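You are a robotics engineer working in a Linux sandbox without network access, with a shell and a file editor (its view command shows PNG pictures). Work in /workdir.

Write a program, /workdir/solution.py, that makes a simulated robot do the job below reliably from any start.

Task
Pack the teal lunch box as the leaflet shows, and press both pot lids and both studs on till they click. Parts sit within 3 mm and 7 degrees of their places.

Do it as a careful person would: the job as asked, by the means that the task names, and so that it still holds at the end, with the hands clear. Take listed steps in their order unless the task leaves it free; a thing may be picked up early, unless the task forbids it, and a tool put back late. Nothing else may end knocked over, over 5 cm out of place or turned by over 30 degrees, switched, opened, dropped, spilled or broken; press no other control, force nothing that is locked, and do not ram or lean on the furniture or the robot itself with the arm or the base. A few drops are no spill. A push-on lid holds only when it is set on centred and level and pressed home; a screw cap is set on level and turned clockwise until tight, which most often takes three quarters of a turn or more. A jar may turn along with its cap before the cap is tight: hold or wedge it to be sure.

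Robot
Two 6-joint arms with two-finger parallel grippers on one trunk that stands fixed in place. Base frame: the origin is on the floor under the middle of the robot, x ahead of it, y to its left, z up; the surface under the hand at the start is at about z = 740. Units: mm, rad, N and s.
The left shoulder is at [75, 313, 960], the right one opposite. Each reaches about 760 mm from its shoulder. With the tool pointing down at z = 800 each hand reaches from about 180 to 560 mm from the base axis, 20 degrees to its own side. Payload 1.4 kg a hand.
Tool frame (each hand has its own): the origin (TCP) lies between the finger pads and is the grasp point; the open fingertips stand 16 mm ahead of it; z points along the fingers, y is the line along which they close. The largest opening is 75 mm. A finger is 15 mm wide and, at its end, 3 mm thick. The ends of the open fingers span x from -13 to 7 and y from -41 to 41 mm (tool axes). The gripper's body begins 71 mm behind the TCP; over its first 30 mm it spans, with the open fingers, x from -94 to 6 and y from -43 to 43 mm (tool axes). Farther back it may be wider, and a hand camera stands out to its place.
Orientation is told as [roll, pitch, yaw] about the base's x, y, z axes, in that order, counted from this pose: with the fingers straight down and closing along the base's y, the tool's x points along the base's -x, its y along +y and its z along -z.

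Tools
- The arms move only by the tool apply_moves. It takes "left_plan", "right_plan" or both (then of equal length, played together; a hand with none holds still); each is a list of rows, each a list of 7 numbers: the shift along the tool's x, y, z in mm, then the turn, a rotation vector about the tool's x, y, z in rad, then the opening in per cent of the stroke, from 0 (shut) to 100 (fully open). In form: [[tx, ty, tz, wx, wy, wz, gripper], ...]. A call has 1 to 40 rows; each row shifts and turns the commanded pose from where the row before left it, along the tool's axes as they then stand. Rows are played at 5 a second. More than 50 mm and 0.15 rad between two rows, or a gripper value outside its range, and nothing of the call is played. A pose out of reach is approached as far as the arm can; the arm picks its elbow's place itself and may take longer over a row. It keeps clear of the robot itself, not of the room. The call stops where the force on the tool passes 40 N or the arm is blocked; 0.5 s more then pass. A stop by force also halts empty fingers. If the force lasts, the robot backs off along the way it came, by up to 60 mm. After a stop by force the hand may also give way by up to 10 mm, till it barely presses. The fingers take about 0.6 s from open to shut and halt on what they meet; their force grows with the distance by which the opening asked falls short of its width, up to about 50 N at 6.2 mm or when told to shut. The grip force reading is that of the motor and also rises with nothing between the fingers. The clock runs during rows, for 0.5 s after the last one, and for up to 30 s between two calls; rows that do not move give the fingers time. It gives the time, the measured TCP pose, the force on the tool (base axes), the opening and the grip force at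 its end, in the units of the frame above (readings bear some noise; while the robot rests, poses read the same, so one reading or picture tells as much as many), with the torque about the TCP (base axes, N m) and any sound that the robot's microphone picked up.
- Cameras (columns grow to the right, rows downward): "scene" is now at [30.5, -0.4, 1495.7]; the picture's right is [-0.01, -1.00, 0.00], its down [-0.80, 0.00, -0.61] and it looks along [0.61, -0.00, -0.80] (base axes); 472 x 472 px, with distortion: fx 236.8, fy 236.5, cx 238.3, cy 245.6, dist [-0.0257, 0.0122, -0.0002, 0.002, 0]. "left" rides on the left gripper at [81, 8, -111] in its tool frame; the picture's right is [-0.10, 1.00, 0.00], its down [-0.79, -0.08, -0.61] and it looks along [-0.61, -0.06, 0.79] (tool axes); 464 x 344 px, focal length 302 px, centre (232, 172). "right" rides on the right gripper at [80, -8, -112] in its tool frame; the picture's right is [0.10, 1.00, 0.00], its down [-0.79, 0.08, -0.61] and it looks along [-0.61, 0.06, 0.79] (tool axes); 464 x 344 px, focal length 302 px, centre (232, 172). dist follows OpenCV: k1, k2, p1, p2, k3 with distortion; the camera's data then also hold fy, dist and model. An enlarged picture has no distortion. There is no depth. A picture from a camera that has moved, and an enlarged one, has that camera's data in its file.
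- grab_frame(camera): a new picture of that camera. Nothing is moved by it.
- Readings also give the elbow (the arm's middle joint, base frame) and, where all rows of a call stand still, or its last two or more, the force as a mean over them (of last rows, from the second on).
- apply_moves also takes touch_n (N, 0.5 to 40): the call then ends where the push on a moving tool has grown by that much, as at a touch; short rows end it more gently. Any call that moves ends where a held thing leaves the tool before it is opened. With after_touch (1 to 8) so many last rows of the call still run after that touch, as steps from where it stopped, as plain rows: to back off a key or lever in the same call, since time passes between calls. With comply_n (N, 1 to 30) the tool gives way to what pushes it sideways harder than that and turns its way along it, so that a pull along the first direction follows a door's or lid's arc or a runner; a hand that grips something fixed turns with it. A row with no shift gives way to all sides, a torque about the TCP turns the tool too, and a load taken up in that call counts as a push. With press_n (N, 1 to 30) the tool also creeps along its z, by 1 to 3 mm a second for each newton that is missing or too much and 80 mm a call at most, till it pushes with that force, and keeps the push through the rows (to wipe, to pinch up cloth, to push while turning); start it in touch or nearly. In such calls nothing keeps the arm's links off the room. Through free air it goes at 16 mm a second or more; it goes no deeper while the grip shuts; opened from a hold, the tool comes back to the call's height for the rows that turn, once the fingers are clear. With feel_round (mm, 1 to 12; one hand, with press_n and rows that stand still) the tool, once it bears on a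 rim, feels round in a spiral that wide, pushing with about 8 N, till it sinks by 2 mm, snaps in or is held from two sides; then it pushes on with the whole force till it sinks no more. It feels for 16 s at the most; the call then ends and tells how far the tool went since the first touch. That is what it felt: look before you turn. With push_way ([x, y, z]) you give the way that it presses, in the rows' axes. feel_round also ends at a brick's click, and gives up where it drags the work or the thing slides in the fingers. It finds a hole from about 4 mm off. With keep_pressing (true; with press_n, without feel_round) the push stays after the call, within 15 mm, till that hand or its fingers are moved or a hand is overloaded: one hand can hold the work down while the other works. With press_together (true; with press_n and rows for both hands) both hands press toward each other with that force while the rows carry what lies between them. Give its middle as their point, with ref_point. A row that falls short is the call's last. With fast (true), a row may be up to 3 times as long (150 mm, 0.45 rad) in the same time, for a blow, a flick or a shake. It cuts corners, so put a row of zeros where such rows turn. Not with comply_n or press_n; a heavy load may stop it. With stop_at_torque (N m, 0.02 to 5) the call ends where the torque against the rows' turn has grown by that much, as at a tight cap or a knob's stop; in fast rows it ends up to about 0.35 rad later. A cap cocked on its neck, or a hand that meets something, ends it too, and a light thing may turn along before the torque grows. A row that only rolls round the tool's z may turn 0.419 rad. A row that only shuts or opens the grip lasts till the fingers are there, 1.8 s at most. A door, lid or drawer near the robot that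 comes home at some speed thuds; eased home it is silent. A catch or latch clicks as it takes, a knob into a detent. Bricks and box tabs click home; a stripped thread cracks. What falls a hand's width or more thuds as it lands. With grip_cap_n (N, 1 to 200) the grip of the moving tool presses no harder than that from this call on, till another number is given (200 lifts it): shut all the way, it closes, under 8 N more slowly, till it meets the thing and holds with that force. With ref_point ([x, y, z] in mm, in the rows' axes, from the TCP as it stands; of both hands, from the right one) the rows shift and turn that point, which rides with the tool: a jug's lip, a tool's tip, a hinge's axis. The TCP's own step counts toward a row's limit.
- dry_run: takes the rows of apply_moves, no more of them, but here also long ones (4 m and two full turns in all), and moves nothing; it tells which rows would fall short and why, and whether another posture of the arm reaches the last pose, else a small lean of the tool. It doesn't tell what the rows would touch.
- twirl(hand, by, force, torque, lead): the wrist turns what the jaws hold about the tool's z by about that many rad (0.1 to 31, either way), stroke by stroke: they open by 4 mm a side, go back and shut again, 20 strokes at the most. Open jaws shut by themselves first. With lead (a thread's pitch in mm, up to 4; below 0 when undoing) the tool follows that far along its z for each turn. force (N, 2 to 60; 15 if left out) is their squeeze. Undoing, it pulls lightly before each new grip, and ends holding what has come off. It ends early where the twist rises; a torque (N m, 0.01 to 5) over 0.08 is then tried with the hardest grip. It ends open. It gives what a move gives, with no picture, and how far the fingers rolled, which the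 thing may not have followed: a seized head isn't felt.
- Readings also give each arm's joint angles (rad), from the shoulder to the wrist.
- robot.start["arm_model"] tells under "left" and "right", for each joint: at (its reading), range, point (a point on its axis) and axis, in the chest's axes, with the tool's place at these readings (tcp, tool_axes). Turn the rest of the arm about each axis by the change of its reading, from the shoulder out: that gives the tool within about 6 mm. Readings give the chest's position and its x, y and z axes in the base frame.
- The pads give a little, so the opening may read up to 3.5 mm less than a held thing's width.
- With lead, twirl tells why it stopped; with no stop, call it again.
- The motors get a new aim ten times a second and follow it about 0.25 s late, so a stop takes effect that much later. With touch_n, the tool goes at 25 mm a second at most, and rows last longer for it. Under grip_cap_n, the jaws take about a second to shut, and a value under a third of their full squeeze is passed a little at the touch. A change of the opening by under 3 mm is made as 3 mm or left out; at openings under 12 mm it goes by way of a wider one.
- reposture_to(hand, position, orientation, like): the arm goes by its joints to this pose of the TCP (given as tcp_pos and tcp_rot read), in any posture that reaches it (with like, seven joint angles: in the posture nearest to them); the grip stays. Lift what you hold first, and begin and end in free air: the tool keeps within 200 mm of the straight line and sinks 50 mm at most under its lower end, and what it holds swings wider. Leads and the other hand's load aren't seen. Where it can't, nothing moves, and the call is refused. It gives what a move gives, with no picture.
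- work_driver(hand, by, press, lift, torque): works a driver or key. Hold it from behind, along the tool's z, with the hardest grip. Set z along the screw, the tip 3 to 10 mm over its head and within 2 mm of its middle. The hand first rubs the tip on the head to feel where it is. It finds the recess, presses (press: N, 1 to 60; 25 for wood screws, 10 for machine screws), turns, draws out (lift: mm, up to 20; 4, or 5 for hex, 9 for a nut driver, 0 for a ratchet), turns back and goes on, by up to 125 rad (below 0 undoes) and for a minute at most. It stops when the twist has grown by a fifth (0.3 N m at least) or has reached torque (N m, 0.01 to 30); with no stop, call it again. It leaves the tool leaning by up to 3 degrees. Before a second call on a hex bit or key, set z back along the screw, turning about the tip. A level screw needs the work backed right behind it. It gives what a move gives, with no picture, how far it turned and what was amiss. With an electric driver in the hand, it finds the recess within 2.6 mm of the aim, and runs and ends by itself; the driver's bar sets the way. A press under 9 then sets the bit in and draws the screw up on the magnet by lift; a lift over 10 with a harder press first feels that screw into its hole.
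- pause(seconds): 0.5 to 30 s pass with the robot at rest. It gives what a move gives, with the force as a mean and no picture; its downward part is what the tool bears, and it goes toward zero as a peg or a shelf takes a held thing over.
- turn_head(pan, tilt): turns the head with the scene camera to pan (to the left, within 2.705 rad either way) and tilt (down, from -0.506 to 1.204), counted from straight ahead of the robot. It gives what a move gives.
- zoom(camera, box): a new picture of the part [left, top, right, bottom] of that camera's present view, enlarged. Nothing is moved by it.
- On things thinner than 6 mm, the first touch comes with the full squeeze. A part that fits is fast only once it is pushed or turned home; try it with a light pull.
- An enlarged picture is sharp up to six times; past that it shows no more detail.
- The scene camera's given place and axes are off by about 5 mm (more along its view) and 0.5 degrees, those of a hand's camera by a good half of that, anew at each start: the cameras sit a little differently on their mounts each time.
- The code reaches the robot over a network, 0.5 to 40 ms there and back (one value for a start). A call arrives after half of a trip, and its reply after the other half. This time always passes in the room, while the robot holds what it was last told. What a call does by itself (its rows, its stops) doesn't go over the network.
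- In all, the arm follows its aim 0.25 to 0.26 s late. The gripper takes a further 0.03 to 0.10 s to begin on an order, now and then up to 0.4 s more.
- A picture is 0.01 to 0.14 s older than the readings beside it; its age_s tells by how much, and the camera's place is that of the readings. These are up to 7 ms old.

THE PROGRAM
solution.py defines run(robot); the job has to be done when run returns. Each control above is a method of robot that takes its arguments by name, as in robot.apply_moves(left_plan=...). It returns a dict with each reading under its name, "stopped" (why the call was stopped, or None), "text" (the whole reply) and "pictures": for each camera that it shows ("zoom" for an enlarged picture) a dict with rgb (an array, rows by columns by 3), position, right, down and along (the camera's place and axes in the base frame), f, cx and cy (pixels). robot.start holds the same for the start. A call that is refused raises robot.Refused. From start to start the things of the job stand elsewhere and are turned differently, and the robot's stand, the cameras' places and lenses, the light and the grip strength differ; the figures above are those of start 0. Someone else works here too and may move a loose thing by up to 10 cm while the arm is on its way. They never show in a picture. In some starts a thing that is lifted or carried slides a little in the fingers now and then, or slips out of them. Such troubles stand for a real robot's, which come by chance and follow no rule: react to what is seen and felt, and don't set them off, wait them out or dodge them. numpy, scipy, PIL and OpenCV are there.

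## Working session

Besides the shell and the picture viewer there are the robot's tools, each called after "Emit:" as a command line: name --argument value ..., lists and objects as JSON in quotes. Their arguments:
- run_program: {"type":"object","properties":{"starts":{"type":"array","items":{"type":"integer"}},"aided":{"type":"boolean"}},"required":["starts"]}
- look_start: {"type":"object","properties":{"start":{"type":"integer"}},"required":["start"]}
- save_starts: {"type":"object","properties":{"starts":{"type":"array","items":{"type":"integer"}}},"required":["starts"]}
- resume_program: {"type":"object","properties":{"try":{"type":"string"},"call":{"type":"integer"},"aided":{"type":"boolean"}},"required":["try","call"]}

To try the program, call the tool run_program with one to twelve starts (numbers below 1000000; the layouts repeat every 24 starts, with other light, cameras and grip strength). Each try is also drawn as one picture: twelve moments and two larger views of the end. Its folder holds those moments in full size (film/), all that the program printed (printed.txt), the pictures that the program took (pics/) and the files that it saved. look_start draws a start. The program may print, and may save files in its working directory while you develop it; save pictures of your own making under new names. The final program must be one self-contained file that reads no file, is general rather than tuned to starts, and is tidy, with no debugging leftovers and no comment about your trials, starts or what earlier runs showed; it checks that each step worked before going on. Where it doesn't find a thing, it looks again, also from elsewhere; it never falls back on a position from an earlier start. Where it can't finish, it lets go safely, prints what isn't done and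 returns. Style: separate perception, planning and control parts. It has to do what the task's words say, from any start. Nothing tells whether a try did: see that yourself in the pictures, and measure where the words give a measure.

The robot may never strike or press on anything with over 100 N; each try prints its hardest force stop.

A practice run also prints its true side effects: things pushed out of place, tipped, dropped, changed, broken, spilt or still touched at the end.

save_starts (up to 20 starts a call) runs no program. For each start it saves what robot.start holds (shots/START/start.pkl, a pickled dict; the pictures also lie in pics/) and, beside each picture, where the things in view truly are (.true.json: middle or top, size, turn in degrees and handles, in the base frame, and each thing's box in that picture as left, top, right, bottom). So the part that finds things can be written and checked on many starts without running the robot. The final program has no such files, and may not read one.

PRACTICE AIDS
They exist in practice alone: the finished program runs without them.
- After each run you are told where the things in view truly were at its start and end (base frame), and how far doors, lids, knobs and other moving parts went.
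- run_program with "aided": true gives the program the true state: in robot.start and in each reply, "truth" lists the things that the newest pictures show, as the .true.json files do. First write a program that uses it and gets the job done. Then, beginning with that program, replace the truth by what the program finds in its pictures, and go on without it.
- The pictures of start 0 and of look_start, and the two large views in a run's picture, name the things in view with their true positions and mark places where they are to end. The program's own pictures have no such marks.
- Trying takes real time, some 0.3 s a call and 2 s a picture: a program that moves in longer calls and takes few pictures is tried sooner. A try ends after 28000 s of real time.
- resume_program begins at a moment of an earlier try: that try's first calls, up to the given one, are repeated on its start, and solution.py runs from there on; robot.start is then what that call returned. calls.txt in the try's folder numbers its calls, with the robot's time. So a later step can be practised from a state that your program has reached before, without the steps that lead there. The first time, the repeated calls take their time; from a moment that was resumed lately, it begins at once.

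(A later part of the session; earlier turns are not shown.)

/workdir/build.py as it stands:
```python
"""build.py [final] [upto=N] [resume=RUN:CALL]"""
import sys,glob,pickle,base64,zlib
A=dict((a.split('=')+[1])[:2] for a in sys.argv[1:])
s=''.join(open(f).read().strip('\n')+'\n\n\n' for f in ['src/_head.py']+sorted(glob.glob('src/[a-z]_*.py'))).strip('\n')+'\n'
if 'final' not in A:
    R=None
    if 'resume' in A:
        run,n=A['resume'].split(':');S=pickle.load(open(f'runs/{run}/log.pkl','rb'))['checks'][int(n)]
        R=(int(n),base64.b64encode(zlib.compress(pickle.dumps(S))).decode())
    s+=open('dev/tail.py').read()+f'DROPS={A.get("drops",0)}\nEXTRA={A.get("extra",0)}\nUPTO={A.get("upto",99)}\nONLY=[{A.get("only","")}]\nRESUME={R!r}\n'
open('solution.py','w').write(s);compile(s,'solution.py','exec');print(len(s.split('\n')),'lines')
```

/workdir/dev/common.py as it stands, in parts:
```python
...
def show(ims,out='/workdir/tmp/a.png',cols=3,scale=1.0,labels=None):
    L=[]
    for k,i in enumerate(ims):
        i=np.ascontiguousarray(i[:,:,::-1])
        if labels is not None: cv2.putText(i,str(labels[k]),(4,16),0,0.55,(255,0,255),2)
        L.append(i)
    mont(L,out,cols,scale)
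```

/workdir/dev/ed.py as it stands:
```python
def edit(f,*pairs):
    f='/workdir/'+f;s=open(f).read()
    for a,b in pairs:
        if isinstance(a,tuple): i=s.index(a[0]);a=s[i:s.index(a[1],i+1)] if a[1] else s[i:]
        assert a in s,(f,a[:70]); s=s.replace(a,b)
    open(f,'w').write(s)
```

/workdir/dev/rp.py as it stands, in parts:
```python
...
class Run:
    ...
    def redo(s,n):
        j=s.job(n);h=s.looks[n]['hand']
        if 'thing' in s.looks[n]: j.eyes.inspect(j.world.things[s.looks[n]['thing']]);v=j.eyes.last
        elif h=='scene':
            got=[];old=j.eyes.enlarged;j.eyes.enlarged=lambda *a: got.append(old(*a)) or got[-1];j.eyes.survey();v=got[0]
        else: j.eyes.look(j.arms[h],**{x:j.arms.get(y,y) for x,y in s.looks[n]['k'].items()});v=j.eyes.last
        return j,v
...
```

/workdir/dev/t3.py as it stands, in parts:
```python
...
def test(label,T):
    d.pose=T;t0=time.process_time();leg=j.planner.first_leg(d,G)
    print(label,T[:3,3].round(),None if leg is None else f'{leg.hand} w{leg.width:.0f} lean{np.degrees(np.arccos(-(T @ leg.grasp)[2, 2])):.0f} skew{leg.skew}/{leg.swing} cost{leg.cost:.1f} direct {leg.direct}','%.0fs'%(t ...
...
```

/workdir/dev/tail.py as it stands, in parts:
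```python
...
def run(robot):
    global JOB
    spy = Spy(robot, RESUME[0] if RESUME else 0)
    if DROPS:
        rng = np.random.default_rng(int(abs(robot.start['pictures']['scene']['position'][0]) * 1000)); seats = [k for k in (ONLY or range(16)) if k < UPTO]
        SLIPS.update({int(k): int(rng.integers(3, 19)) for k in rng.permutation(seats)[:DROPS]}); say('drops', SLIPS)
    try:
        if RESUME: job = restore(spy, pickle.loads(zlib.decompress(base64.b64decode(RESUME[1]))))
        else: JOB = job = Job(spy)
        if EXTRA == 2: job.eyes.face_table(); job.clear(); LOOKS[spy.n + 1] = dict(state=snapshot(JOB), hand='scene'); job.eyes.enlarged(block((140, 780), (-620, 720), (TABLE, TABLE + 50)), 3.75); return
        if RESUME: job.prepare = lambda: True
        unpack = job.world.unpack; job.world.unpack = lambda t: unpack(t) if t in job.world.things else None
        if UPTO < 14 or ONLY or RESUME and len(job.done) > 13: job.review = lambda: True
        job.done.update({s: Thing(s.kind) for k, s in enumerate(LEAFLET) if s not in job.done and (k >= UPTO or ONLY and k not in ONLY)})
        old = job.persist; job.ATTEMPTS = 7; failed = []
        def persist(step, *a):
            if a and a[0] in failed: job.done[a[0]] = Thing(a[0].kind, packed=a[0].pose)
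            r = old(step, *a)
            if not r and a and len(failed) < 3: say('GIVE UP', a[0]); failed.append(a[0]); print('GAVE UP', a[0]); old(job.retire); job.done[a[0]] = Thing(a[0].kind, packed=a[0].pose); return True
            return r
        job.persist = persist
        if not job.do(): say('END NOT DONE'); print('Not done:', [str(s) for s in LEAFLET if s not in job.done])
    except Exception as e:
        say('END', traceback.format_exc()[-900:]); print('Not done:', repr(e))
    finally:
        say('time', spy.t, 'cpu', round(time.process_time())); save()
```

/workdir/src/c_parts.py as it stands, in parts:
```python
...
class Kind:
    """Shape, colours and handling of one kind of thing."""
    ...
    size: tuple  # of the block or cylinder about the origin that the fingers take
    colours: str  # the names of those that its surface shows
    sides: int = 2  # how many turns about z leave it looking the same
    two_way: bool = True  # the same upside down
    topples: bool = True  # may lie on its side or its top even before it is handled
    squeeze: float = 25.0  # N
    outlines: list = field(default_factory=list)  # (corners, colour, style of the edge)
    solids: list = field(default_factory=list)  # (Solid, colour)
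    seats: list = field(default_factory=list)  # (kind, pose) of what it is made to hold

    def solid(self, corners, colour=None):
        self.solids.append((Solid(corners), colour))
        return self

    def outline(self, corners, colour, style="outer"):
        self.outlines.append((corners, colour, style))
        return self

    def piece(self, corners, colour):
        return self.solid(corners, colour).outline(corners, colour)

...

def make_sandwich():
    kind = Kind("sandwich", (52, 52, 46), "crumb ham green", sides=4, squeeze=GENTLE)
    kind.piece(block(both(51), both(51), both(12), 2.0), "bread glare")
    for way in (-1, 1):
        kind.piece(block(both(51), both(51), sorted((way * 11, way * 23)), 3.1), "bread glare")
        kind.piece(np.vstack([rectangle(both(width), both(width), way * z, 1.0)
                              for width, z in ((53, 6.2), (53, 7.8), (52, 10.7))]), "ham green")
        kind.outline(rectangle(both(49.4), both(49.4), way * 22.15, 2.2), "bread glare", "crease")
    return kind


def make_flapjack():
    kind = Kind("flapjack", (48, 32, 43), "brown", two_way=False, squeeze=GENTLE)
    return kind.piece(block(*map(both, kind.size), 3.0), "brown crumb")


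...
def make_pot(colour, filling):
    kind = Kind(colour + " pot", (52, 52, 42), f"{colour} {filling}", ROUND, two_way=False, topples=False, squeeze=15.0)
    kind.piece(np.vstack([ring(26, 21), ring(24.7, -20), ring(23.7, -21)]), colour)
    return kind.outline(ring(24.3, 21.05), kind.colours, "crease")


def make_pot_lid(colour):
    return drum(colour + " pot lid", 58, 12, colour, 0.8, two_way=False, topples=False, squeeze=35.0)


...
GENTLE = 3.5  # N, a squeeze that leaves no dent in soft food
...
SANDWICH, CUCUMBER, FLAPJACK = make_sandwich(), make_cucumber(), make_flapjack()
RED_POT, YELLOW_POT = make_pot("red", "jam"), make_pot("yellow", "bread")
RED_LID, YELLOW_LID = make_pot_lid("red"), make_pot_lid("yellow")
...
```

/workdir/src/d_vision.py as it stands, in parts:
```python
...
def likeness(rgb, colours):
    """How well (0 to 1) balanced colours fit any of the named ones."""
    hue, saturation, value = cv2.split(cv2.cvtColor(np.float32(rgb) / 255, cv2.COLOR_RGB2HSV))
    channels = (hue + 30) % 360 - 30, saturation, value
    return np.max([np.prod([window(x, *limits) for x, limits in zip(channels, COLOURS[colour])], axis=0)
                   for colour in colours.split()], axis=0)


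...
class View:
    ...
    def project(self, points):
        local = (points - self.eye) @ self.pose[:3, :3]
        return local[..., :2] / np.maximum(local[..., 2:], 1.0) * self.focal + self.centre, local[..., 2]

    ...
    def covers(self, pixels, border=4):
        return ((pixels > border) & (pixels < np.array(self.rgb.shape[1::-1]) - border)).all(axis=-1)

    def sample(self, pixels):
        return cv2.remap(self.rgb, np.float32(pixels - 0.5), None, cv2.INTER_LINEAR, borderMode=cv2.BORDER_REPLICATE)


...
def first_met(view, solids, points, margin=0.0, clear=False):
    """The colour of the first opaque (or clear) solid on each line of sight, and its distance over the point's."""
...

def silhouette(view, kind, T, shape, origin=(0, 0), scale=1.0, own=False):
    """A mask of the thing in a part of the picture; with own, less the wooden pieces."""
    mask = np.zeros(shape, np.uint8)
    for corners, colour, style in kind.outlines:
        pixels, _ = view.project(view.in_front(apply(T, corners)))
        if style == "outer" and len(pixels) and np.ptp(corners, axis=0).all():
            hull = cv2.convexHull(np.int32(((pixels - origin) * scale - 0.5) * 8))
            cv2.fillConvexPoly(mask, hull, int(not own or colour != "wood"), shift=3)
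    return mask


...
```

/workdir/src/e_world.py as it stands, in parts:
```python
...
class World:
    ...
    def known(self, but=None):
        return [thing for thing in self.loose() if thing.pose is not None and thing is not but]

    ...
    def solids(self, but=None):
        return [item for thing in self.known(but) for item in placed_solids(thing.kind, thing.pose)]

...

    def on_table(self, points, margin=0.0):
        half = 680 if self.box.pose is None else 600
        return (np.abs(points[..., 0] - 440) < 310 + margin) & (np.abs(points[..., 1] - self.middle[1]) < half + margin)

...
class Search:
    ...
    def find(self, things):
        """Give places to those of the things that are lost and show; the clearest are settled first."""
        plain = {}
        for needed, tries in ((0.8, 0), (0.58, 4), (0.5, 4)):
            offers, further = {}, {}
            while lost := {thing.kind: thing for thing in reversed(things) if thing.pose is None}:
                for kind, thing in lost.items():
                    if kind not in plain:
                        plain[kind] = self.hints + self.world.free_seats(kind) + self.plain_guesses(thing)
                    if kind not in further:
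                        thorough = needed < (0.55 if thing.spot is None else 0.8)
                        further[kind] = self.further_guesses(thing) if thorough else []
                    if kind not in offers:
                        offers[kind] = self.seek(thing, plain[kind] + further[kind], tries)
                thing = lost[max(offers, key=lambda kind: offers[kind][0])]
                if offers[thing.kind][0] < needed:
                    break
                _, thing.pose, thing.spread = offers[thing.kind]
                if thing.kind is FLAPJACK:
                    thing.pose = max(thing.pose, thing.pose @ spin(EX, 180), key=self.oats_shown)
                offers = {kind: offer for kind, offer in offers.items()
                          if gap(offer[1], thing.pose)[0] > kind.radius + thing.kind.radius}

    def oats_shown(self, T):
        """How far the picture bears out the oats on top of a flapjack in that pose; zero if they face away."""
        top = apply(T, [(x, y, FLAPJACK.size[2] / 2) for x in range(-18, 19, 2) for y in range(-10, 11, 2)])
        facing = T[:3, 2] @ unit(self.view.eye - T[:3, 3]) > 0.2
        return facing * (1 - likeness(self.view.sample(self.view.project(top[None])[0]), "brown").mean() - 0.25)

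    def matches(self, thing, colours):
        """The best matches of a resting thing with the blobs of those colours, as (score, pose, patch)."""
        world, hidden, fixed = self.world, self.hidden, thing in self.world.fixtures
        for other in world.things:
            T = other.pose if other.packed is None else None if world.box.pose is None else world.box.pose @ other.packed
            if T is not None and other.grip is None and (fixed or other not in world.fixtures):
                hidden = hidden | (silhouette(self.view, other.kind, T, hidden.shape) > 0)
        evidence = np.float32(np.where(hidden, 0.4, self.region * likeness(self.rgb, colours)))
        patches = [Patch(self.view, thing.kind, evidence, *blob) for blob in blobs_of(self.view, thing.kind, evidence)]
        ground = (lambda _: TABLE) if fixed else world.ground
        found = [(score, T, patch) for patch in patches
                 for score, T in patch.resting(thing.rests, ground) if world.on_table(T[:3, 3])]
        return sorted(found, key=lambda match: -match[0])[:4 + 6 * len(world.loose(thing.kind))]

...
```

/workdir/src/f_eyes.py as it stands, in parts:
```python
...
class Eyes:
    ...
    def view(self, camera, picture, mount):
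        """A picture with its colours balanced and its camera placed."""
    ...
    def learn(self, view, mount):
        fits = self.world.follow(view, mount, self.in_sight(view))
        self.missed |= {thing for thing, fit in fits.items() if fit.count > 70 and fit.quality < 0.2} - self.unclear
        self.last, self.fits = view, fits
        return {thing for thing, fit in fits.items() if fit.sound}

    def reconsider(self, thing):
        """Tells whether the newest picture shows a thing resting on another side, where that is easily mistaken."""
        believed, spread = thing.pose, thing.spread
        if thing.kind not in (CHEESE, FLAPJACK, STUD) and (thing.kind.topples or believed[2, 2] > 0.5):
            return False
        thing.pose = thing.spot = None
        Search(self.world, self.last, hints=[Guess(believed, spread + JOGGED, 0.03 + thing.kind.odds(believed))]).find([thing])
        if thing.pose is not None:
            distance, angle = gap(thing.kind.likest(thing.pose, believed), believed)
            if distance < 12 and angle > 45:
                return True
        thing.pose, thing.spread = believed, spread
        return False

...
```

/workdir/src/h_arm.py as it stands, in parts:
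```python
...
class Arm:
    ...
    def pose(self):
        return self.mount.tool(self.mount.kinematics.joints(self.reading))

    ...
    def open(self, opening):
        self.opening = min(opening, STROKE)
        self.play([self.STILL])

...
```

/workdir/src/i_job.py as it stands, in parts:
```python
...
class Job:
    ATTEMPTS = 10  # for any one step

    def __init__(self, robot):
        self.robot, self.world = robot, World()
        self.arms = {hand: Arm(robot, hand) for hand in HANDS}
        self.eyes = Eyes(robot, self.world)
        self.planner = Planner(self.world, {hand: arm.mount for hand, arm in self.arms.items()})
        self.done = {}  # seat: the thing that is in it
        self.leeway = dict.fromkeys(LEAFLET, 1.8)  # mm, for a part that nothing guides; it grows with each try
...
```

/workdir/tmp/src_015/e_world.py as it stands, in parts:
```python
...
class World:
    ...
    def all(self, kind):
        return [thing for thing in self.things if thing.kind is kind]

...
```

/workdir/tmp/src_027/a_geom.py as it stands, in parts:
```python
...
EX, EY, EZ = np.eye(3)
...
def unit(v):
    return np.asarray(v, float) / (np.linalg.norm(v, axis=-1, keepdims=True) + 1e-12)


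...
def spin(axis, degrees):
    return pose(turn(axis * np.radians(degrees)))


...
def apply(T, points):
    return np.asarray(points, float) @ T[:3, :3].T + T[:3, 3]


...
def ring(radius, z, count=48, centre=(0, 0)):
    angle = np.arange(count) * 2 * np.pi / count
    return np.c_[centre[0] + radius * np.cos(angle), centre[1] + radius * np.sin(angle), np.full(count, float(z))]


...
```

View /workdir/tmp/a.png

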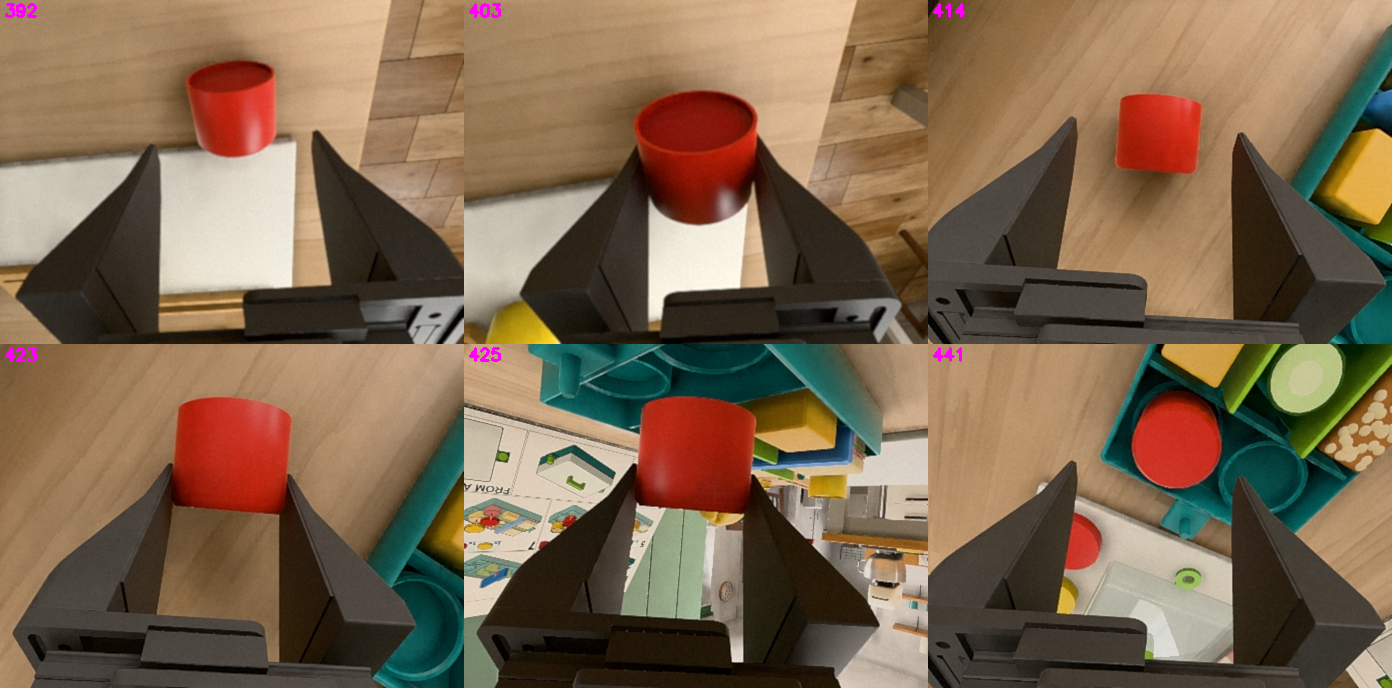

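```bash
cd /workdir/dev; export OMP_NUM_THREADS=1; cat dbg.py | head -40; cat > pm.py <<'E'
from rp import *
# rectified crops of the end face that is turned to the camera
def face(v,kind,T,z):
    g=np.mgrid[-34:34:.5,-34:34:.5].T
    up=T[:3,2]; x=unit(np.cross(up,v.eye-T[:3,3])); y=np.cross(up,x)
    P=T[:3,3]+z*up+g[...,:1]*x+g[...,1:]*y
    return v.sample(v.project(P)[0]).clip(0,255).astype(np.uint8)
ims=[];lab=[]
for run,ns in (('028_start15',(383,392,394,412,439,441,465,467,470,494)),):
    R=Run(run)
    for n in ns:
        j,v=R.redo(n)
        for t in j.world.known():
            if t.kind in (RED_POT,YELLOW_POT) and v.covers(v.project(t.pose[:3,3])[0]):
                way=np.sign(t.pose[:3,2]@(v.eye-t.pose[:3,3]))
                ims.append(face(v,t.kind,t.pose,21*way));lab.append(f'{n} {way:.0f}')
for run in ('027_start12','027_start13','027_start14','024_start0','024_start2'):
    R=Run(run);k=0
    for n,l in R.looks.items():
        if 'thing' in l and short2(l) if False else False: pass
    txt=open(R.dir+'/trace.txt').read()
    ns=[int(x) for x in re.findall(r'take (?:red|yel)pot .*\n  look#(\d+)',txt)]+[int(x) for x in re.findall(r'inspect#(\d+).*yelpot:',txt)][:1]
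    for n in ns:
        j,v=R.redo(n)
        for t in j.world.known():
            if t.kind in (RED_POT,YELLOW_POT) and v.covers(v.project(t.pose[:3,3])[0]):
                ims.append(face(v,t.kind,t.pose,21));lab.append(f'{n}')
show(ims,cols=10,labels=lab)
E
python3 pm.py
```

```text
from common import *
import time
def draw(view,items,G,scale=1,crop=None,labels=True):
    """items: list of (kind,T,others)"""
    im=cv2.resize(np.clip(view.rgb,0,255).astype(np.uint8),None,fx=scale,fy=scale,interpolation=cv2.INTER_CUBIC)
    for kind,T,others in items:
        e=G['Edges'](view,kind,T,others)
        if not len(e): continue
        o,s=e.measure(3);b=(s*np.exp(-.5*(o/1.2)**2)).argmax(1);r=np.arange(len(e));ok=(s[r,b]>.25)&(abs(o[r,b])<max(1.1,.5*e.scale))
        for p,k in zip(e.pixels,ok): cv2.circle(im,tuple(int(x*8) for x in p*scale-.5),8,(255,0,255) if k else (255,255,0),-1,cv2.LINE_AA,3)
    return im
def draw_world(view,W,G,scale=1): return draw(view,[(t.kind,t.pose,W.solids(but=t)) for t in W.known()],G,scale)
NAMES={'teal lunch box':'lunch box','ham sandwich':'sandwich','cheese block':'cheese','cucumber chunk':'cucumber','clear lunch box lid':'clear lid','press stud':'stud'}
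def centre(t,G): 
    c=t.kind.corners;return G['apply'](t.pose,(c.min(0)+c.max(0))/2)
```

View /workdir/tmp/a.png

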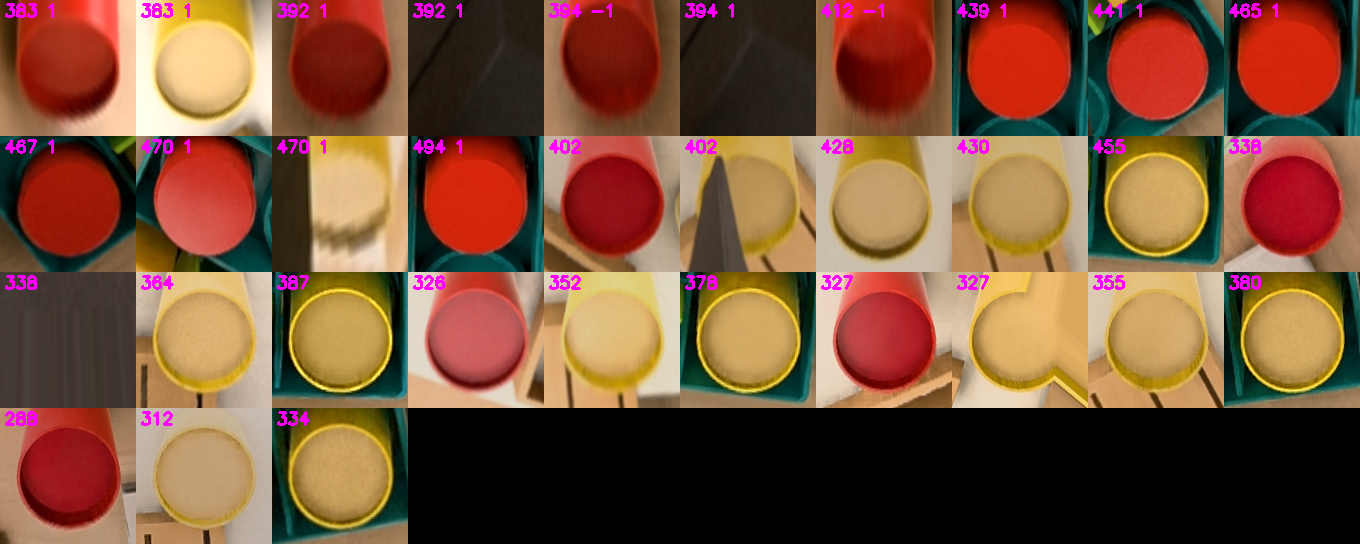

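```bash
cd /workdir/dev; export OMP_NUM_THREADS=1; cat > pm.py <<'E'
from rp import *
def hollow(v,T,radius,z,others):
    P=apply(T,np.array([ring(radius-d,z,36) for d in (9,5,4,3,2,1.5)]))
    px=v.project(P)[0]
    ok=v.covers(px).all(0)&(first_met(v,v.screens+others,P[-1],2.0)[1]>1)
    if ok.sum()<18: return None
    V=v.sample(px).sum(2)[:,ok]
    d=1-V[1:].min(0)/V[0]
    return np.median(d),np.percentile(d,75)
out={}
def do(R,run,n,flip=False):
    j,v=R.redo(n)
    for t in j.world.known():
        if t.kind in (RED_POT,YELLOW_POT,RED_LID,YELLOW_LID):
            c=t.pose[:3,2]@unit(v.eye-t.pose[:3,3]);pot=t.kind in (RED_POT,YELLOW_POT)
            h=hollow(v,t.pose,24.3 if pot else 27,(21 if pot else 6)*np.sign(c),j.world.solids(but=t))
            if h is not None and abs(c)>.2: out.setdefault((t.kind.name,'scene' if R.looks[n]['hand']=='scene' else 'hand',run[:3]=='028' and t.kind is RED_POT),[]).append(f'{h[0]*100:.0f}/{h[1]*100:.0f}'+(f'@{n}' if run[:3]=='028' and t.kind is RED_POT else ''))
R=Run('028_start15')
for n in (383,392,394,412,414,439,441,465,467,470,494,496): do(R,'028',n)
for run in ('027_start12','027_start13','027_start14','027_start15','024_start0','024_start2','024_start4','024_start11'):
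    R=Run(run)
    txt=open(R.dir+'/trace.txt').read()
    ns=[int(x) for x in re.findall(r'take (?:red|yel)pot.*\n  look#(\d+)',txt)]+[int(x) for x in re.findall(r'inspect#(\d+).*(?:yel|red)pot:',txt)][:3]
    for n in ns: do(R,run,n)
for k,v in sorted(out.items()): print(k,' '.join(v))
E
python3 pm.py
```

```text
('red pot', 'hand', False) 21/27 23/26 23/66 25/28 28/53 26/48 22/46 24/27 37/72
('red pot', 'hand', True) 6/16@392 3/12@394 4/15@441 5/19@467 4/7@470 6/18@496
('red pot', 'scene', False) 26/35 21/28 25/39 30/39 17/24 17/25 15/21 25/35 25/35
('red pot', 'scene', True) 12/31@383 2/9@439 2/6@465 2/5@494
('red pot lid', 'hand', False) 1/2 -0/1 1/2 -1/-0 -1/-0 8/35 9/11 3/13 8/11 -2/11 -1/0 1/2 4/10 4/6
('red pot lid', 'scene', False) 0/1 2/3
('yellow pot', 'hand', False) 13/26 22/38 21/28 16/25 24/29 12/44 24/30 36/42 21/28 14/17 18/26 28/32 26/33
('yellow pot', 'scene', False) 18/38 27/42 29/41 25/42 29/41 25/41 30/45 33/45
('yellow pot lid', 'hand', False) 1/2 2/4 3/4 -1/-0 0/1 0/1 0/2 0/1 -2/-1 1/5
('yellow pot lid', 'scene', False) 0/1
```

```bash
cd /workdir/dev; export OMP_NUM_THREADS=1; python3 - <<'E'
s=open('pm.py').read()
a=s.index('def hollow');b=s.index('out={}')
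s=s[:a]+'''def hollow(v,T,radius,z,others):
    P=apply(T,np.array([ring(r,z,48) for r in np.arange(radius-5,radius+2.6,.5)]))
    px=v.project(P)[0]
    ok=v.covers(px).all(0)&(first_met(v,v.screens+others,P[-1],2.0)[1]>1)
    if ok.sum()<24: return None
    far=(P[-1]-P[-1].mean(0))@unit(T[:3,3]-v.eye)>0
    rgb=v.sample(px);C=np.ptp(rgb,axis=2)+10
    d=(1-np.minimum.accumulate(C)/C).max(0)
    return np.median(d[ok]),np.median(d[ok&far]) if (ok&far).any() else 0
'''+s[b:]
open('pm.py','w').write(s)
E
python3 pm.py
```

```text
('red pot', 'hand', False) 17/15 8/12 26/21 9/8 23/22 16/15 22/23 15/13 30/22
('red pot', 'hand', True) 17/1@392 3/2@394 2/24@441 0/1@467 4/2@470 0/1@496
('red pot', 'scene', False) 25/30 20/20 19/20 27/34 10/12 8/11 9/11 23/32 25/29
('red pot', 'scene', True) 12/1@383 0/43@439 1/62@465 0/47@494
('red pot lid', 'hand', False) 0/0 0/0 1/1 1/1 1/1 49/59 1/1 41/66 1/1 57/63 1/1 1/1 3/2 2/1
('red pot lid', 'scene', False) 0/0 0/0
('yellow pot', 'hand', False) 24/22 24/17 25/31 32/36 16/21 22/18 29/33 36/36 27/32 20/31 37/33 31/37 27/19
('yellow pot', 'scene', False) 26/21 43/43 36/34 39/38 42/42 44/44 41/39 40/39
('yellow pot lid', 'hand', False) 2/1 1/1 2/1 0/0 2/2 1/1 1/1 2/1 3/2 1/1
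('yellow pot lid', 'scene', False) 0/0
```

```bash
cd /workdir; export OMP_NUM_THREADS=1; python3 - <<'E'
exec(open('dev/ed.py').read())
edit('src/c_parts.py',
('''    seats: list = field(default_factory=list)  # (kind, pose) of what it is made to hold
''','''    seats: list = field(default_factory=list)  # (kind, pose) of what it is made to hold
    mark: np.ndarray = None  # rows of points on the one end that has oats on it or is hollow
'''),
('''def make_sandwich():''','''def hollow(radius, z):
    """Rings about the rim of a hollow end, from well inside to its outer edge."""
    return np.array([ring(radius + out, z, 48) for out in (-9, *np.arange(-5, 2.6, 0.5))])


def make_sandwich():'''),
('''    kind = Kind("flapjack", (48, 32, 43), "brown", two_way=False, squeeze=GENTLE)
''','''    kind = Kind("flapjack", (48, 32, 43), "brown", two_way=False, squeeze=GENTLE)
    kind.mark = np.array([[(x, y, 21.5) for x in range(-18, 19, 2)] for y in range(-10, 11, 2)])
'''),
('''    kind.piece(np.vstack([ring(26, 21), ring(24.7, -20), ring(23.7, -21)]), colour)
''','''    kind.piece(np.vstack([ring(26, 21), ring(24.7, -20), ring(23.7, -21)]), colour).mark = hollow(24.3, 21)
'''),
('''colour, 0.8, two_way=False, topples=False, squeeze=35.0)''','''colour, 0.8, two_way=False, topples=False, squeeze=35.0, mark=hollow(26.5, -6))'''))
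edit('src/d_vision.py',
('''def silhouette(''','''def oats(rgb):
    """Above zero if the colours on a flapjack's face show the oats."""
    return 0.75 - likeness(rgb, "brown").mean()


def groove(rgb):
    """Above zero if the colours on rings about a rim show a hollow: shade within it, and a brighter edge."""
    light, chroma = rgb.sum(axis=2) + 1, np.ptp(rgb, axis=2) + 10
    shade, edge = 1 - light[1:9].min(axis=0) / light[0], (1 - np.minimum.accumulate(chroma[1:]) / chroma[1:]).max(axis=0)
    return np.median(shade) + min(np.median(edge), 0.12) - 0.15


def right_way_round(view, kind, T, others):
    """T, or T turned end for end, whichever the picture shows by the mark on one end of the thing."""
    def shown(T):
        points, (test, least) = apply(T, kind.mark), (oats, 0.2) if kind is FLAPJACK else (groove, 0.4)
        pixels, _ = view.project(points)
        seen = view.covers(pixels).all(axis=0) & (first_met(view, view.screens + others, points[-1], 1.0)[1] > 1)
        facing = unit(points.mean(axis=(0, 1)) - T[:3, 3]) @ unit(view.eye - T[:3, 3])
        return test(view.sample(pixels)[:, seen]) if facing > least and seen.mean() > 0.5 else 0.0

    return T if kind.mark is None else max(T, T @ spin(EX, 180), key=shown)


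def silhouette('''))
edit('src/e_world.py',
('''                _, thing.pose, thing.spread = offers[thing.kind]
                if thing.kind is FLAPJACK:
                    thing.pose = max(thing.pose, thing.pose @ spin(EX, 180), key=self.oats_shown)
''','''                _, thing.pose, thing.spread = offers[thing.kind]
                self.world.check_ends(self.view, thing)
'''),
(('''    def oats_shown(''','''    def matches('''),''),
('''    def on_table(self''','''    def check_ends(self, view, thing):
        """Turn a thing end for end if it may have tumbled and the picture shows it so."""
        if thing.kind.topples or thing.spot is not None:
            thing.pose = right_way_round(view, thing.kind, thing.pose, self.solids(but=thing))

    def on_table(self'''))
edit('src/f_eyes.py',
('''        self.last, self.fits = view, fits
        return {thing for thing, fit in fits.items() if fit.sound}
''','''        self.last, self.fits = view, fits
        seen = {thing for thing, fit in fits.items() if fit.sound}
        for thing in seen:
            if thing.kind is not FLAPJACK:
                self.world.check_ends(view, thing)
        return seen
'''),
(''' and (thing.kind.topples or believed[2, 2] > 0.5):''',':'))
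E
cat dev/ed.py; grep -n "def matches" -B6 src/e_world.py; grep -n "spot" src/*.py | grep -v "g_plan" | cut -c1-170
```

```text
def edit(f,*pairs):
    f='/workdir/'+f;s=open(f).read()
    for a,b in pairs:
        if isinstance(a,tuple): i=s.index(a[0]);a=s[i:s.index(a[1],i+1)] if a[1] else s[i:]
        assert a in s,(f,a[:70]); s=s.replace(a,b)
    open(f,'w').write(s)
363-                    break
364-                _, thing.pose, thing.spread = offers[thing.kind]
365-                self.world.check_ends(self.view, thing)
366-                offers = {kind: offer for kind, offer in offers.items()
367-                          if gap(offer[1], thing.pose)[0] > kind.radius + thing.kind.radius}
368-
369:    def matches(self, thing, colours):
src/d_vision.py:351:        spot = view.at_level(self.middle, ground(view.at_level(self.middle, TABLE + height)) + height)
src/d_vision.py:352:        inside = silhouette(view, self.kind, pose(turned[:3, :3], spot), (2 * half,) * 2,
src/d_vision.py:358:        return score, pose(turned[:3, :3], view.at_level(pixel, ground(view.at_level(pixel, spot[2])) + height))
src/e_world.py:127:    spot: np.ndarray = None  # on the table, where it was lost
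src/e_world.py:142:        self.spot, self.pose, self.grip = np.r_[near[:2, 3], TABLE + 15], None, None
src/e_world.py:309:        if thing.kind.topples or thing.spot is not None:
src/e_world.py:341:        spots = view.at_level(np.mgrid[3:size[0]:6, 3:size[1]:6].T, TABLE + 15)
src/e_world.py:342:        hidden = (first_met(view, view.screens, spots.reshape(-1, 3))[1] < 1).reshape(spots.shape[:2])
src/e_world.py:344:                                    for mask in (world.on_table(spots, 40), hidden))
src/e_world.py:357:                        thorough = needed < (0.55 if thing.spot is None else 0.8)
src/f_eyes.py:108:        thing.pose = thing.spot = None
src/i_job.py:119:        spots = [thing.spot for thing in things if thing.pose is None and thing.spot is not None]
src/i_job.py:120:        for point in spots + self.planner.lookouts():
src/i_job.py:130:            self.regard(self.use_nearer(thing.spot), thing.spot, 260)
src/i_job.py:194:            spot, handover = self.planner.change_of_grip(arm.hand, arm.load, self.goal(seat))
src/i_job.py:196:                self.set_down(arm, spot)
src/i_job.py:286:    def set_down(self, arm, spot):
src/i_job.py:287:        """Put the load on a free spot of the table; with none that suits it, as it comes."""
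src/i_job.py:288:        spot = None if spot is None else self.planner.put_down(arm.hand, arm.load, spot)
src/i_job.py:289:        spot = self.planner.anyhow(arm.load) if spot is None else spot
src/i_job.py:290:        self.travel(arm, spot @ inverse(arm.load.grip))
src/i_job.py:292:        target = spot @ inverse(arm.load.grip)
src/i_job.py:295:        self.let_go(arm, spot[2, 3])
```

```bash
cd /workdir; export OMP_NUM_THREADS=1; python3 - <<'E'
exec(open('dev/ed.py').read())
edit('src/e_world.py',
('''                self.world.check_ends(self.view, thing)
''','''                if thing.kind.topples or thing.spot is not None:
                    thing.pose = right_way_round(self.view, thing.kind, thing.pose, self.world.solids(but=thing))
'''),
(('''    def check_ends(''','''    def on_table(self'''),''))
edit('src/f_eyes.py',
('''            if thing.kind is not FLAPJACK:
                self.world.check_ends(view, thing)
''','''            if thing.spot is not None:  # it was lost once, and may have tumbled
                thing.pose = right_way_round(view, thing.kind, thing.pose, self.world.solids(but=thing))
'''))
E
cd dev; cat > pm.py <<'E'
from rp import *
import rp
out={}
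def do(R,run,n):
    j,v=R.redo(n)
    for t in j.world.known():
        if t.kind.mark is not None and (t not in j.eyes.fits or j.eyes.fits[t].sound) and (t in j.eyes.fits or not j.eyes.fits):
            got=[]
            for f in ('groove','oats'):
                old=getattr(rp,f); setattr(rp,f,lambda rgb,old=old: got.append(old(rgb)) or got[-1]); globals()['o'+f]=old
            T=right_way_round(v,t.kind,t.pose,j.world.solids(but=t)); rp.groove,rp.oats=ogroove,ooats
            if got: out.setdefault((t.kind.name,run[:3]=='028' and t.kind is RED_POT),[]).append(f'{got[0]*100:.0f}'+(f'@{n}[{t.pose[2,2]:.0f},{t.pose[0,2]:.0f}]' if run[:3]=='028' and t.kind is RED_POT else '')+(f'FLIP{run}#{n}' if T is not t.pose else ''))
R=Run('028_start15')
for n in (383,392,394,412,414,439,441,465,467,470,494,496): do(R,'028',n)
for run in ('027_start12','027_start13','027_start14','027_start15','024_start0','024_start2','024_start4','024_start11'):
    R=Run(run)
    txt=open(R.dir+'/trace.txt').read()
    ns=[int(x) for x in re.findall(r'take (?:redpot|yelpot|fla).*\n  look#(\d+)',txt)]+[int(x) for x in re.findall(r'inspect#(\d+).*(?:yelpot|redpot|fla):',txt)][:4]
    for n in ns: do(R,run,n)
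for k,v in sorted(out.items()): print(k,' '.join(v))
E
python3 pm.py
```

```text
('flapjack', False) 57 48 48 53 59 48 59 58 47 48 41 41 51 53 44 45 46 41 40
('red pot', False) 18 23 16 19 19 23 27 24 12 10 10 21 23 25 20
('red pot', True) 3@392[0,-1] -10@441[-1,-0] -10@467[-1,-0] -6@470[-1,-0] -8@496[-1,-0]
('red pot lid', False) -15 -13 -14 -15 -13 -15 -16 -5 -7 -14 -14 -7 -7
('yellow pot', False) 14 7 8 18 24 1 13 3 20 20 25 36 19 23 11 16 24 27 13 23 28
('yellow pot lid', False) -15 -12 -11 -10 -16 -12 -14 -13 -13 -15 -12
```

```bash
cd /workdir; sed -i 's/ATTEMPTS = 10 /ATTEMPTS = 12 /' src/i_job.py; sed -i 's/job.ATTEMPTS = 7/job.ATTEMPTS = 9/' dev/tail.py
python3 build.py; cp -r src tmp/src_029
```

```text
2630 lines
```

Emit:
run_program --starts '[16,17,18,19]'

```text
start 16: the program ran to its end; ended at 583 s after 452 calls; force stops 0; side effects: none; picture: runs/029_start16/film.png
truly, at the start (base frame, mm): teal lunch box middle [465.0, 162.0, 765.0], turned -90.0 degrees; ice pack middle [568.0, 537.0, 775.0], turned -90.0 degrees; divider middle [496.0, 365.0, 775.0], turned -90.0 degrees; divider middle [531.0, 365.0, 775.0], turned -90.0 degrees; divider middle [566.0, 365.0, 775.0], turned -90.0 degrees; ham sandwich middle [560.0, 659.0, 768.0], turned 164.0 degrees; ham sandwich middle [278.0, 198.0, 763.0], turned 43.0 degrees; cheese block middle [375.0, 434.0, 772.0], turned 67.0 degrees; flapjack middle [408.0, 357.0, 771.0], turned -90.0 degrees; cucumber chunk middle [681.0, 464.0, 762.0], turned 140.0 degrees; red pot middle [429.0, 554.0, 771.0], turned 8.0 degrees; yellow pot middle [492.0, 443.0, 771.0], turned -90.0 degrees; clear lunch box lid middle [516.0, -153.0, 778.0], turned -90.0 degrees; red pot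 lid middle [402.0, -38.0, 756.0], turned -90.0 degrees; yellow pot lid middle [345.0, -207.0, 752.0], turned -9.0 degrees; press stud middle [532.0, -327.0, 750.0], turned -81.0 degrees
truly, at the end (base frame, mm): teal lunch box middle [465.0, 163.0, 765.0], turned -90.0 degrees; ice pack middle [466.0, 195.0, 769.0], turned 180.0 degrees; divider middle [465.0, 238.0, 769.0], turned -90.0 degrees; divider middle [441.0, 154.0, 769.0], turned -90.0 degrees; divider middle [490.0, 154.0, 769.0], turned -90.0 degrees; ham sandwich middle [428.0, 239.0, 767.0], turned 89.0 degrees; ham sandwich middle [501.0, 238.0, 767.0], turned 180.0 degrees; cheese block middle [416.0, 154.0, 766.0], turned 90.0 degrees; flapjack middle [513.0, 154.0, 765.0], turned -90.0 degrees; cucumber chunk middle [464.0, 154.0, 766.0], turned 111.0 degrees; red pot middle [430.0, 88.0, 765.0], turned -39.0 degrees; yellow pot middle [501.0, 89.0, 765.0], turned 63.0 degrees; clear lunch box lid middle [466.0, 162.0, 802.0], turned -90.0 degrees; red pot lid middle [430.0, 88.0, 783.0], turned 131.0 degrees; yellow pot lid middle [501.0, 89.0, 783.0], turned 34.0 degrees; press stud middle [465.0, 41.0, 788.0], turned 89.0 degrees

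start 17: the program ran to its end; ended at 899 s after 691 calls; force stops 0; side effects: none; picture: runs/029_start17/film.png
truly, at the start (base frame, mm): teal lunch box middle [465.0, -38.0, 765.0], turned -90.0 degrees; ice pack middle [568.0, 337.0, 775.0], turned -90.0 degrees; divider middle [496.0, 165.0, 775.0], turned -90.0 degrees; divider middle [531.0, 165.0, 775.0], turned -90.0 degrees; divider middle [566.0, 165.0, 775.0], turned -90.0 degrees; ham sandwich middle [432.0, 378.0, 773.0], turned 87.0 degrees; ham sandwich middle [218.0, -12.0, 763.0], turned -153.0 degrees; cheese block middle [233.0, 312.0, 762.0], turned 58.0 degrees; flapjack middle [408.0, 157.0, 771.0], turned -90.0 degrees; cucumber chunk middle [513.0, 459.0, 762.0], turned -14.0 degrees; red pot middle [330.0, 177.0, 761.0], turned -60.0 degrees; yellow pot middle [492.0, 243.0, 771.0], turned -90.0 degrees; clear lunch box lid middle [516.0, -353.0, 778.0], turned -90.0 degrees; red pot lid middle [402.0, -238.0, 756.0], turned -90.0 degrees; yellow pot lid middle [240.0, -211.0, 746.0], turned 105.0 degrees; press stud middle [333.0, -521.0, 750.0], turned -25.0 degrees
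truly, at the end (base frame, mm): teal lunch box middle [467.0, -34.0, 765.0], turned -91.0 degrees; ice pack middle [468.0, -2.0, 769.0], turned 179.0 degrees; divider middle [468.0, 40.0, 769.0], turned -91.0 degrees; divider middle [443.0, -43.0, 769.0], turned -91.0 degrees; divider middle [491.0, -45.0, 769.0], turned -90.0 degrees; ham sandwich middle [505.0, 39.0, 767.0], turned 89.0 degrees; ham sandwich middle [431.0, 41.0, 767.0], turned -90.0 degrees; cheese block middle [419.0, -42.0, 766.0], turned -90.0 degrees; flapjack middle [514.0, -45.0, 765.0], turned -91.0 degrees; cucumber chunk middle [467.0, -43.0, 766.0], turned 60.0 degrees; red pot middle [432.0, -109.0, 765.0], turned -15.0 degrees; yellow pot middle [502.0, -109.0, 765.0], turned -46.0 degrees; clear lunch box lid middle [466.0, -34.0, 802.0], turned 89.0 degrees; red pot lid middle [432.0, -109.0, 783.0], turned -56.0 degrees; yellow pot lid middle [502.0, -109.0, 783.0], turned 123.0 degrees; press stud middle [468.0, 88.0, 788.0], turned 16.0 degrees

start 18: the program ran to its end; ended at 630 s after 607 calls; force stops 0; side effects: none; picture: runs/029_start18/film.png
truly, at the start (base frame, mm): teal lunch box middle [490.0, 12.0, 765.0], turned -84.0 degrees; ice pack middle [702.0, 410.0, 750.0], turned 84.0 degrees; divider middle [560.0, 220.0, 775.0], turned -94.0 degrees; divider middle [595.0, 218.0, 775.0], turned -94.0 degrees; divider middle [630.0, 215.0, 775.0], turned -94.0 degrees; ham sandwich middle [480.0, 443.0, 773.0], turned 98.0 degrees; ham sandwich middle [403.0, 228.0, 769.0], turned 121.0 degrees; cheese block middle [705.0, 50.0, 762.0], turned -176.0 degrees; flapjack middle [472.0, 219.0, 771.0], turned -94.0 degrees; cucumber chunk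 middle [557.0, 371.0, 772.0], turned -133.0 degrees; red pot middle [359.0, 409.0, 761.0], turned -61.0 degrees; yellow pot middle [562.0, 298.0, 771.0], turned -94.0 degrees; clear lunch box lid middle [566.0, -303.0, 778.0], turned -90.0 degrees; red pot lid middle [452.0, -188.0, 756.0], turned -90.0 degrees; yellow pot lid middle [311.0, -206.0, 746.0], turned -172.0 degrees; press stud middle [370.0, -378.0, 750.0], turned -101.0 degrees
truly, at the end (base frame, mm): teal lunch box middle [490.0, 12.0, 765.0], turned -84.0 degrees; ice pack middle [702.0, 410.0, 750.0], turned 84.0 degrees; divider middle [483.0, 86.0, 769.0], turned -84.0 degrees; divider middle [515.0, 6.0, 769.0], turned -84.0 degrees; divider middle [468.0, 1.0, 769.0], turned -84.0 degrees; ham sandwich middle [519.0, 90.0, 767.0], turned 6.0 degrees; ham sandwich middle [445.0, 82.0, 767.0], turned -174.0 degrees; cheese block middle [705.0, 50.0, 762.0], turned -176.0 degrees; flapjack middle [538.0, 9.0, 765.0], turned -84.0 degrees; cucumber chunk middle [491.0, 4.0, 766.0], turned -64.0 degrees; red pot middle [462.0, -65.0, 765.0], turned -144.0 degrees; yellow pot middle [532.0, -58.0, 765.0], turned -52.0 degrees; clear lunch box lid middle [490.0, 13.0, 802.0], turned -84.0 degrees; red pot lid middle [462.0, -65.0, 783.0], turned 10.0 degrees; yellow pot lid middle [532.0, -58.0, 783.0], turned 164.0 degrees; press stud middle [478.0, 134.0, 788.0], turned -97.0 degrees
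Trying again: no ice pack is found that can be taken
Trying again: no ice pack is found that can be taken
Trying again: no ice pack is found that can be taken
Trying again: no ice pack is found that can be taken
Trying again: no ice pack is found that can be taken
Trying again: no ice pack is found that can be taken
Trying again: no ice pack is found that can be taken
Trying again: no ice pack is found that can be taken
Trying again: no ice pack is found that can be taken
GAVE UP ice pack
Trying again: no cheese is found that can be taken
Trying again: no cheese is found that can be taken
Trying again: no cheese is found that can be taken
Trying again: no cheese is found that can be taken
Trying again: no cheese is found that can be taken
Trying again: no cheese is found that can be taken
Trying again: no cheese is found that can be taken
Trying again: no cheese is found that can be taken
Trying again: no cheese is found that can be taken
GAVE UP cheese

start 19: the program ran to its end; ended at 986 s after 606 calls; force stops 0; side effects: none; picture: runs/029_start19/film.png
truly, at the start (base frame, mm): teal lunch box middle [474.0, 4.0, 765.0], turned -90.0 degrees; ice pack middle [503.0, 421.0, 775.0], turned 95.0 degrees; divider middle [496.0, 215.0, 775.0], turned -90.0 degrees; divider middle [531.0, 215.0, 775.0], turned -90.0 degrees; divider middle [566.0, 215.0, 775.0], turned -90.0 degrees; ham sandwich middle [389.0, 496.0, 770.0], turned -38.0 degrees; ham sandwich middle [305.0, 250.0, 763.0], turned -112.0 degrees; cheese block middle [622.0, 457.0, 766.0], turned -64.0 degrees; flapjack middle [408.0, 207.0, 771.0], turned -90.0 degrees; cucumber chunk middle [622.0, 270.0, 762.0], turned 82.0 degrees; red pot middle [338.0, 150.0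, 761.0], turned -23.0 degrees; yellow pot middle [492.0, 293.0, 771.0], turned -90.0 degrees; clear lunch box lid middle [516.0, -303.0, 778.0], turned -90.0 degrees; red pot lid middle [402.0, -188.0, 756.0], turned -90.0 degrees; yellow pot lid middle [237.0, -298.0, 746.0], turned -120.0 degrees; press stud middle [255.0, -221.0, 750.0], turned 139.0 degrees
truly, at the end (base frame, mm): teal lunch box middle [477.0, 325.0, 798.0], turned -90.0 degrees; ice pack middle [476.0, 358.0, 795.0], turned 0.0 degrees; divider middle [478.0, 399.0, 786.0], turned -90.0 degrees; divider middle [453.0, 317.0, 804.0], turned -90.0 degrees; divider middle [501.0, 317.0, 803.0], turned -90.0 degrees; ham sandwich middle [444.0, 400.0, 783.0], turned 3.0 degrees; ham sandwich middle [520.0, 403.0, 783.0], turned -90.0 degrees; cheese block middle [622.0, 457.0, 766.0], turned -64.0 degrees; flapjack middle [409.0, 207.0, 771.0], turned -90.0 degrees; cucumber chunk middle [630.0, 269.0, 762.0], turned 81.0 degrees; red pot middle [338.0, 150.0, 761.0], turned -23.0 degrees; yellow pot middle [584.0, 279.0, 771.0], turned -9.0 degrees; clear lunch box lid middle [516.0, -303.0, 778.0], turned -90.0 degrees; red pot lid middle [402.0, -188.0, 756.0], turned -90.0 degrees; yellow pot lid middle [237.0, -298.0, 746.0], turned -120.0 degrees; press stud middle [255.0, -221.0, 750.0], turned 139.0 degrees
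Trying again: the lunch box is not found
Trying again: the lunch box is not found
Trying again: the lunch box is not found
Trying again: the lunch box is not found
Trying again: the lunch box is not found
Trying again: the lunch box is not found
Trying again: the lunch box is not found
Trying again: the lunch box is not found
GAVE UP sandwich
Trying again: the lunch box is not found
Trying again: the lunch box is not found
Trying again: the lunch box is not found
Trying again: the lunch box is not found
Trying again: the lunch box is not found
Trying again: the lunch box is not found
Trying again: the lunch box is not found
Trying again: the lunch box is not found
Trying again: the lunch box is not found
GAVE UP cheese
Trying again: the lunch box is not found
Trying again: the lunch box is not found
Trying again: the lunch box is not found
Trying again: the lunch box is not found
Trying again: the lunch box is not found
Trying again: the lunch box is not found
Trying again: the lunch box is not found
Trying again: the lunch box is not found
Trying again: the lunch box is not found
GAVE UP cucumber
Trying again: the lunch box is not found
Trying again: the lunch box is not found
Trying again: the lunch box is not found
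Trying again: the lunch box is not found
Trying again: the lunch box is not found
Trying again: the lunch box is not found
Trying again: the lunch box is not found
Trying again: the lunch box is not found
Trying again: the lunch box is not found
Not done: ['flapjack', 'red pot', 'yellow pot', 'red pot lid', 'yellow pot lid', 'clear lid', 'stud', 'stud']
```

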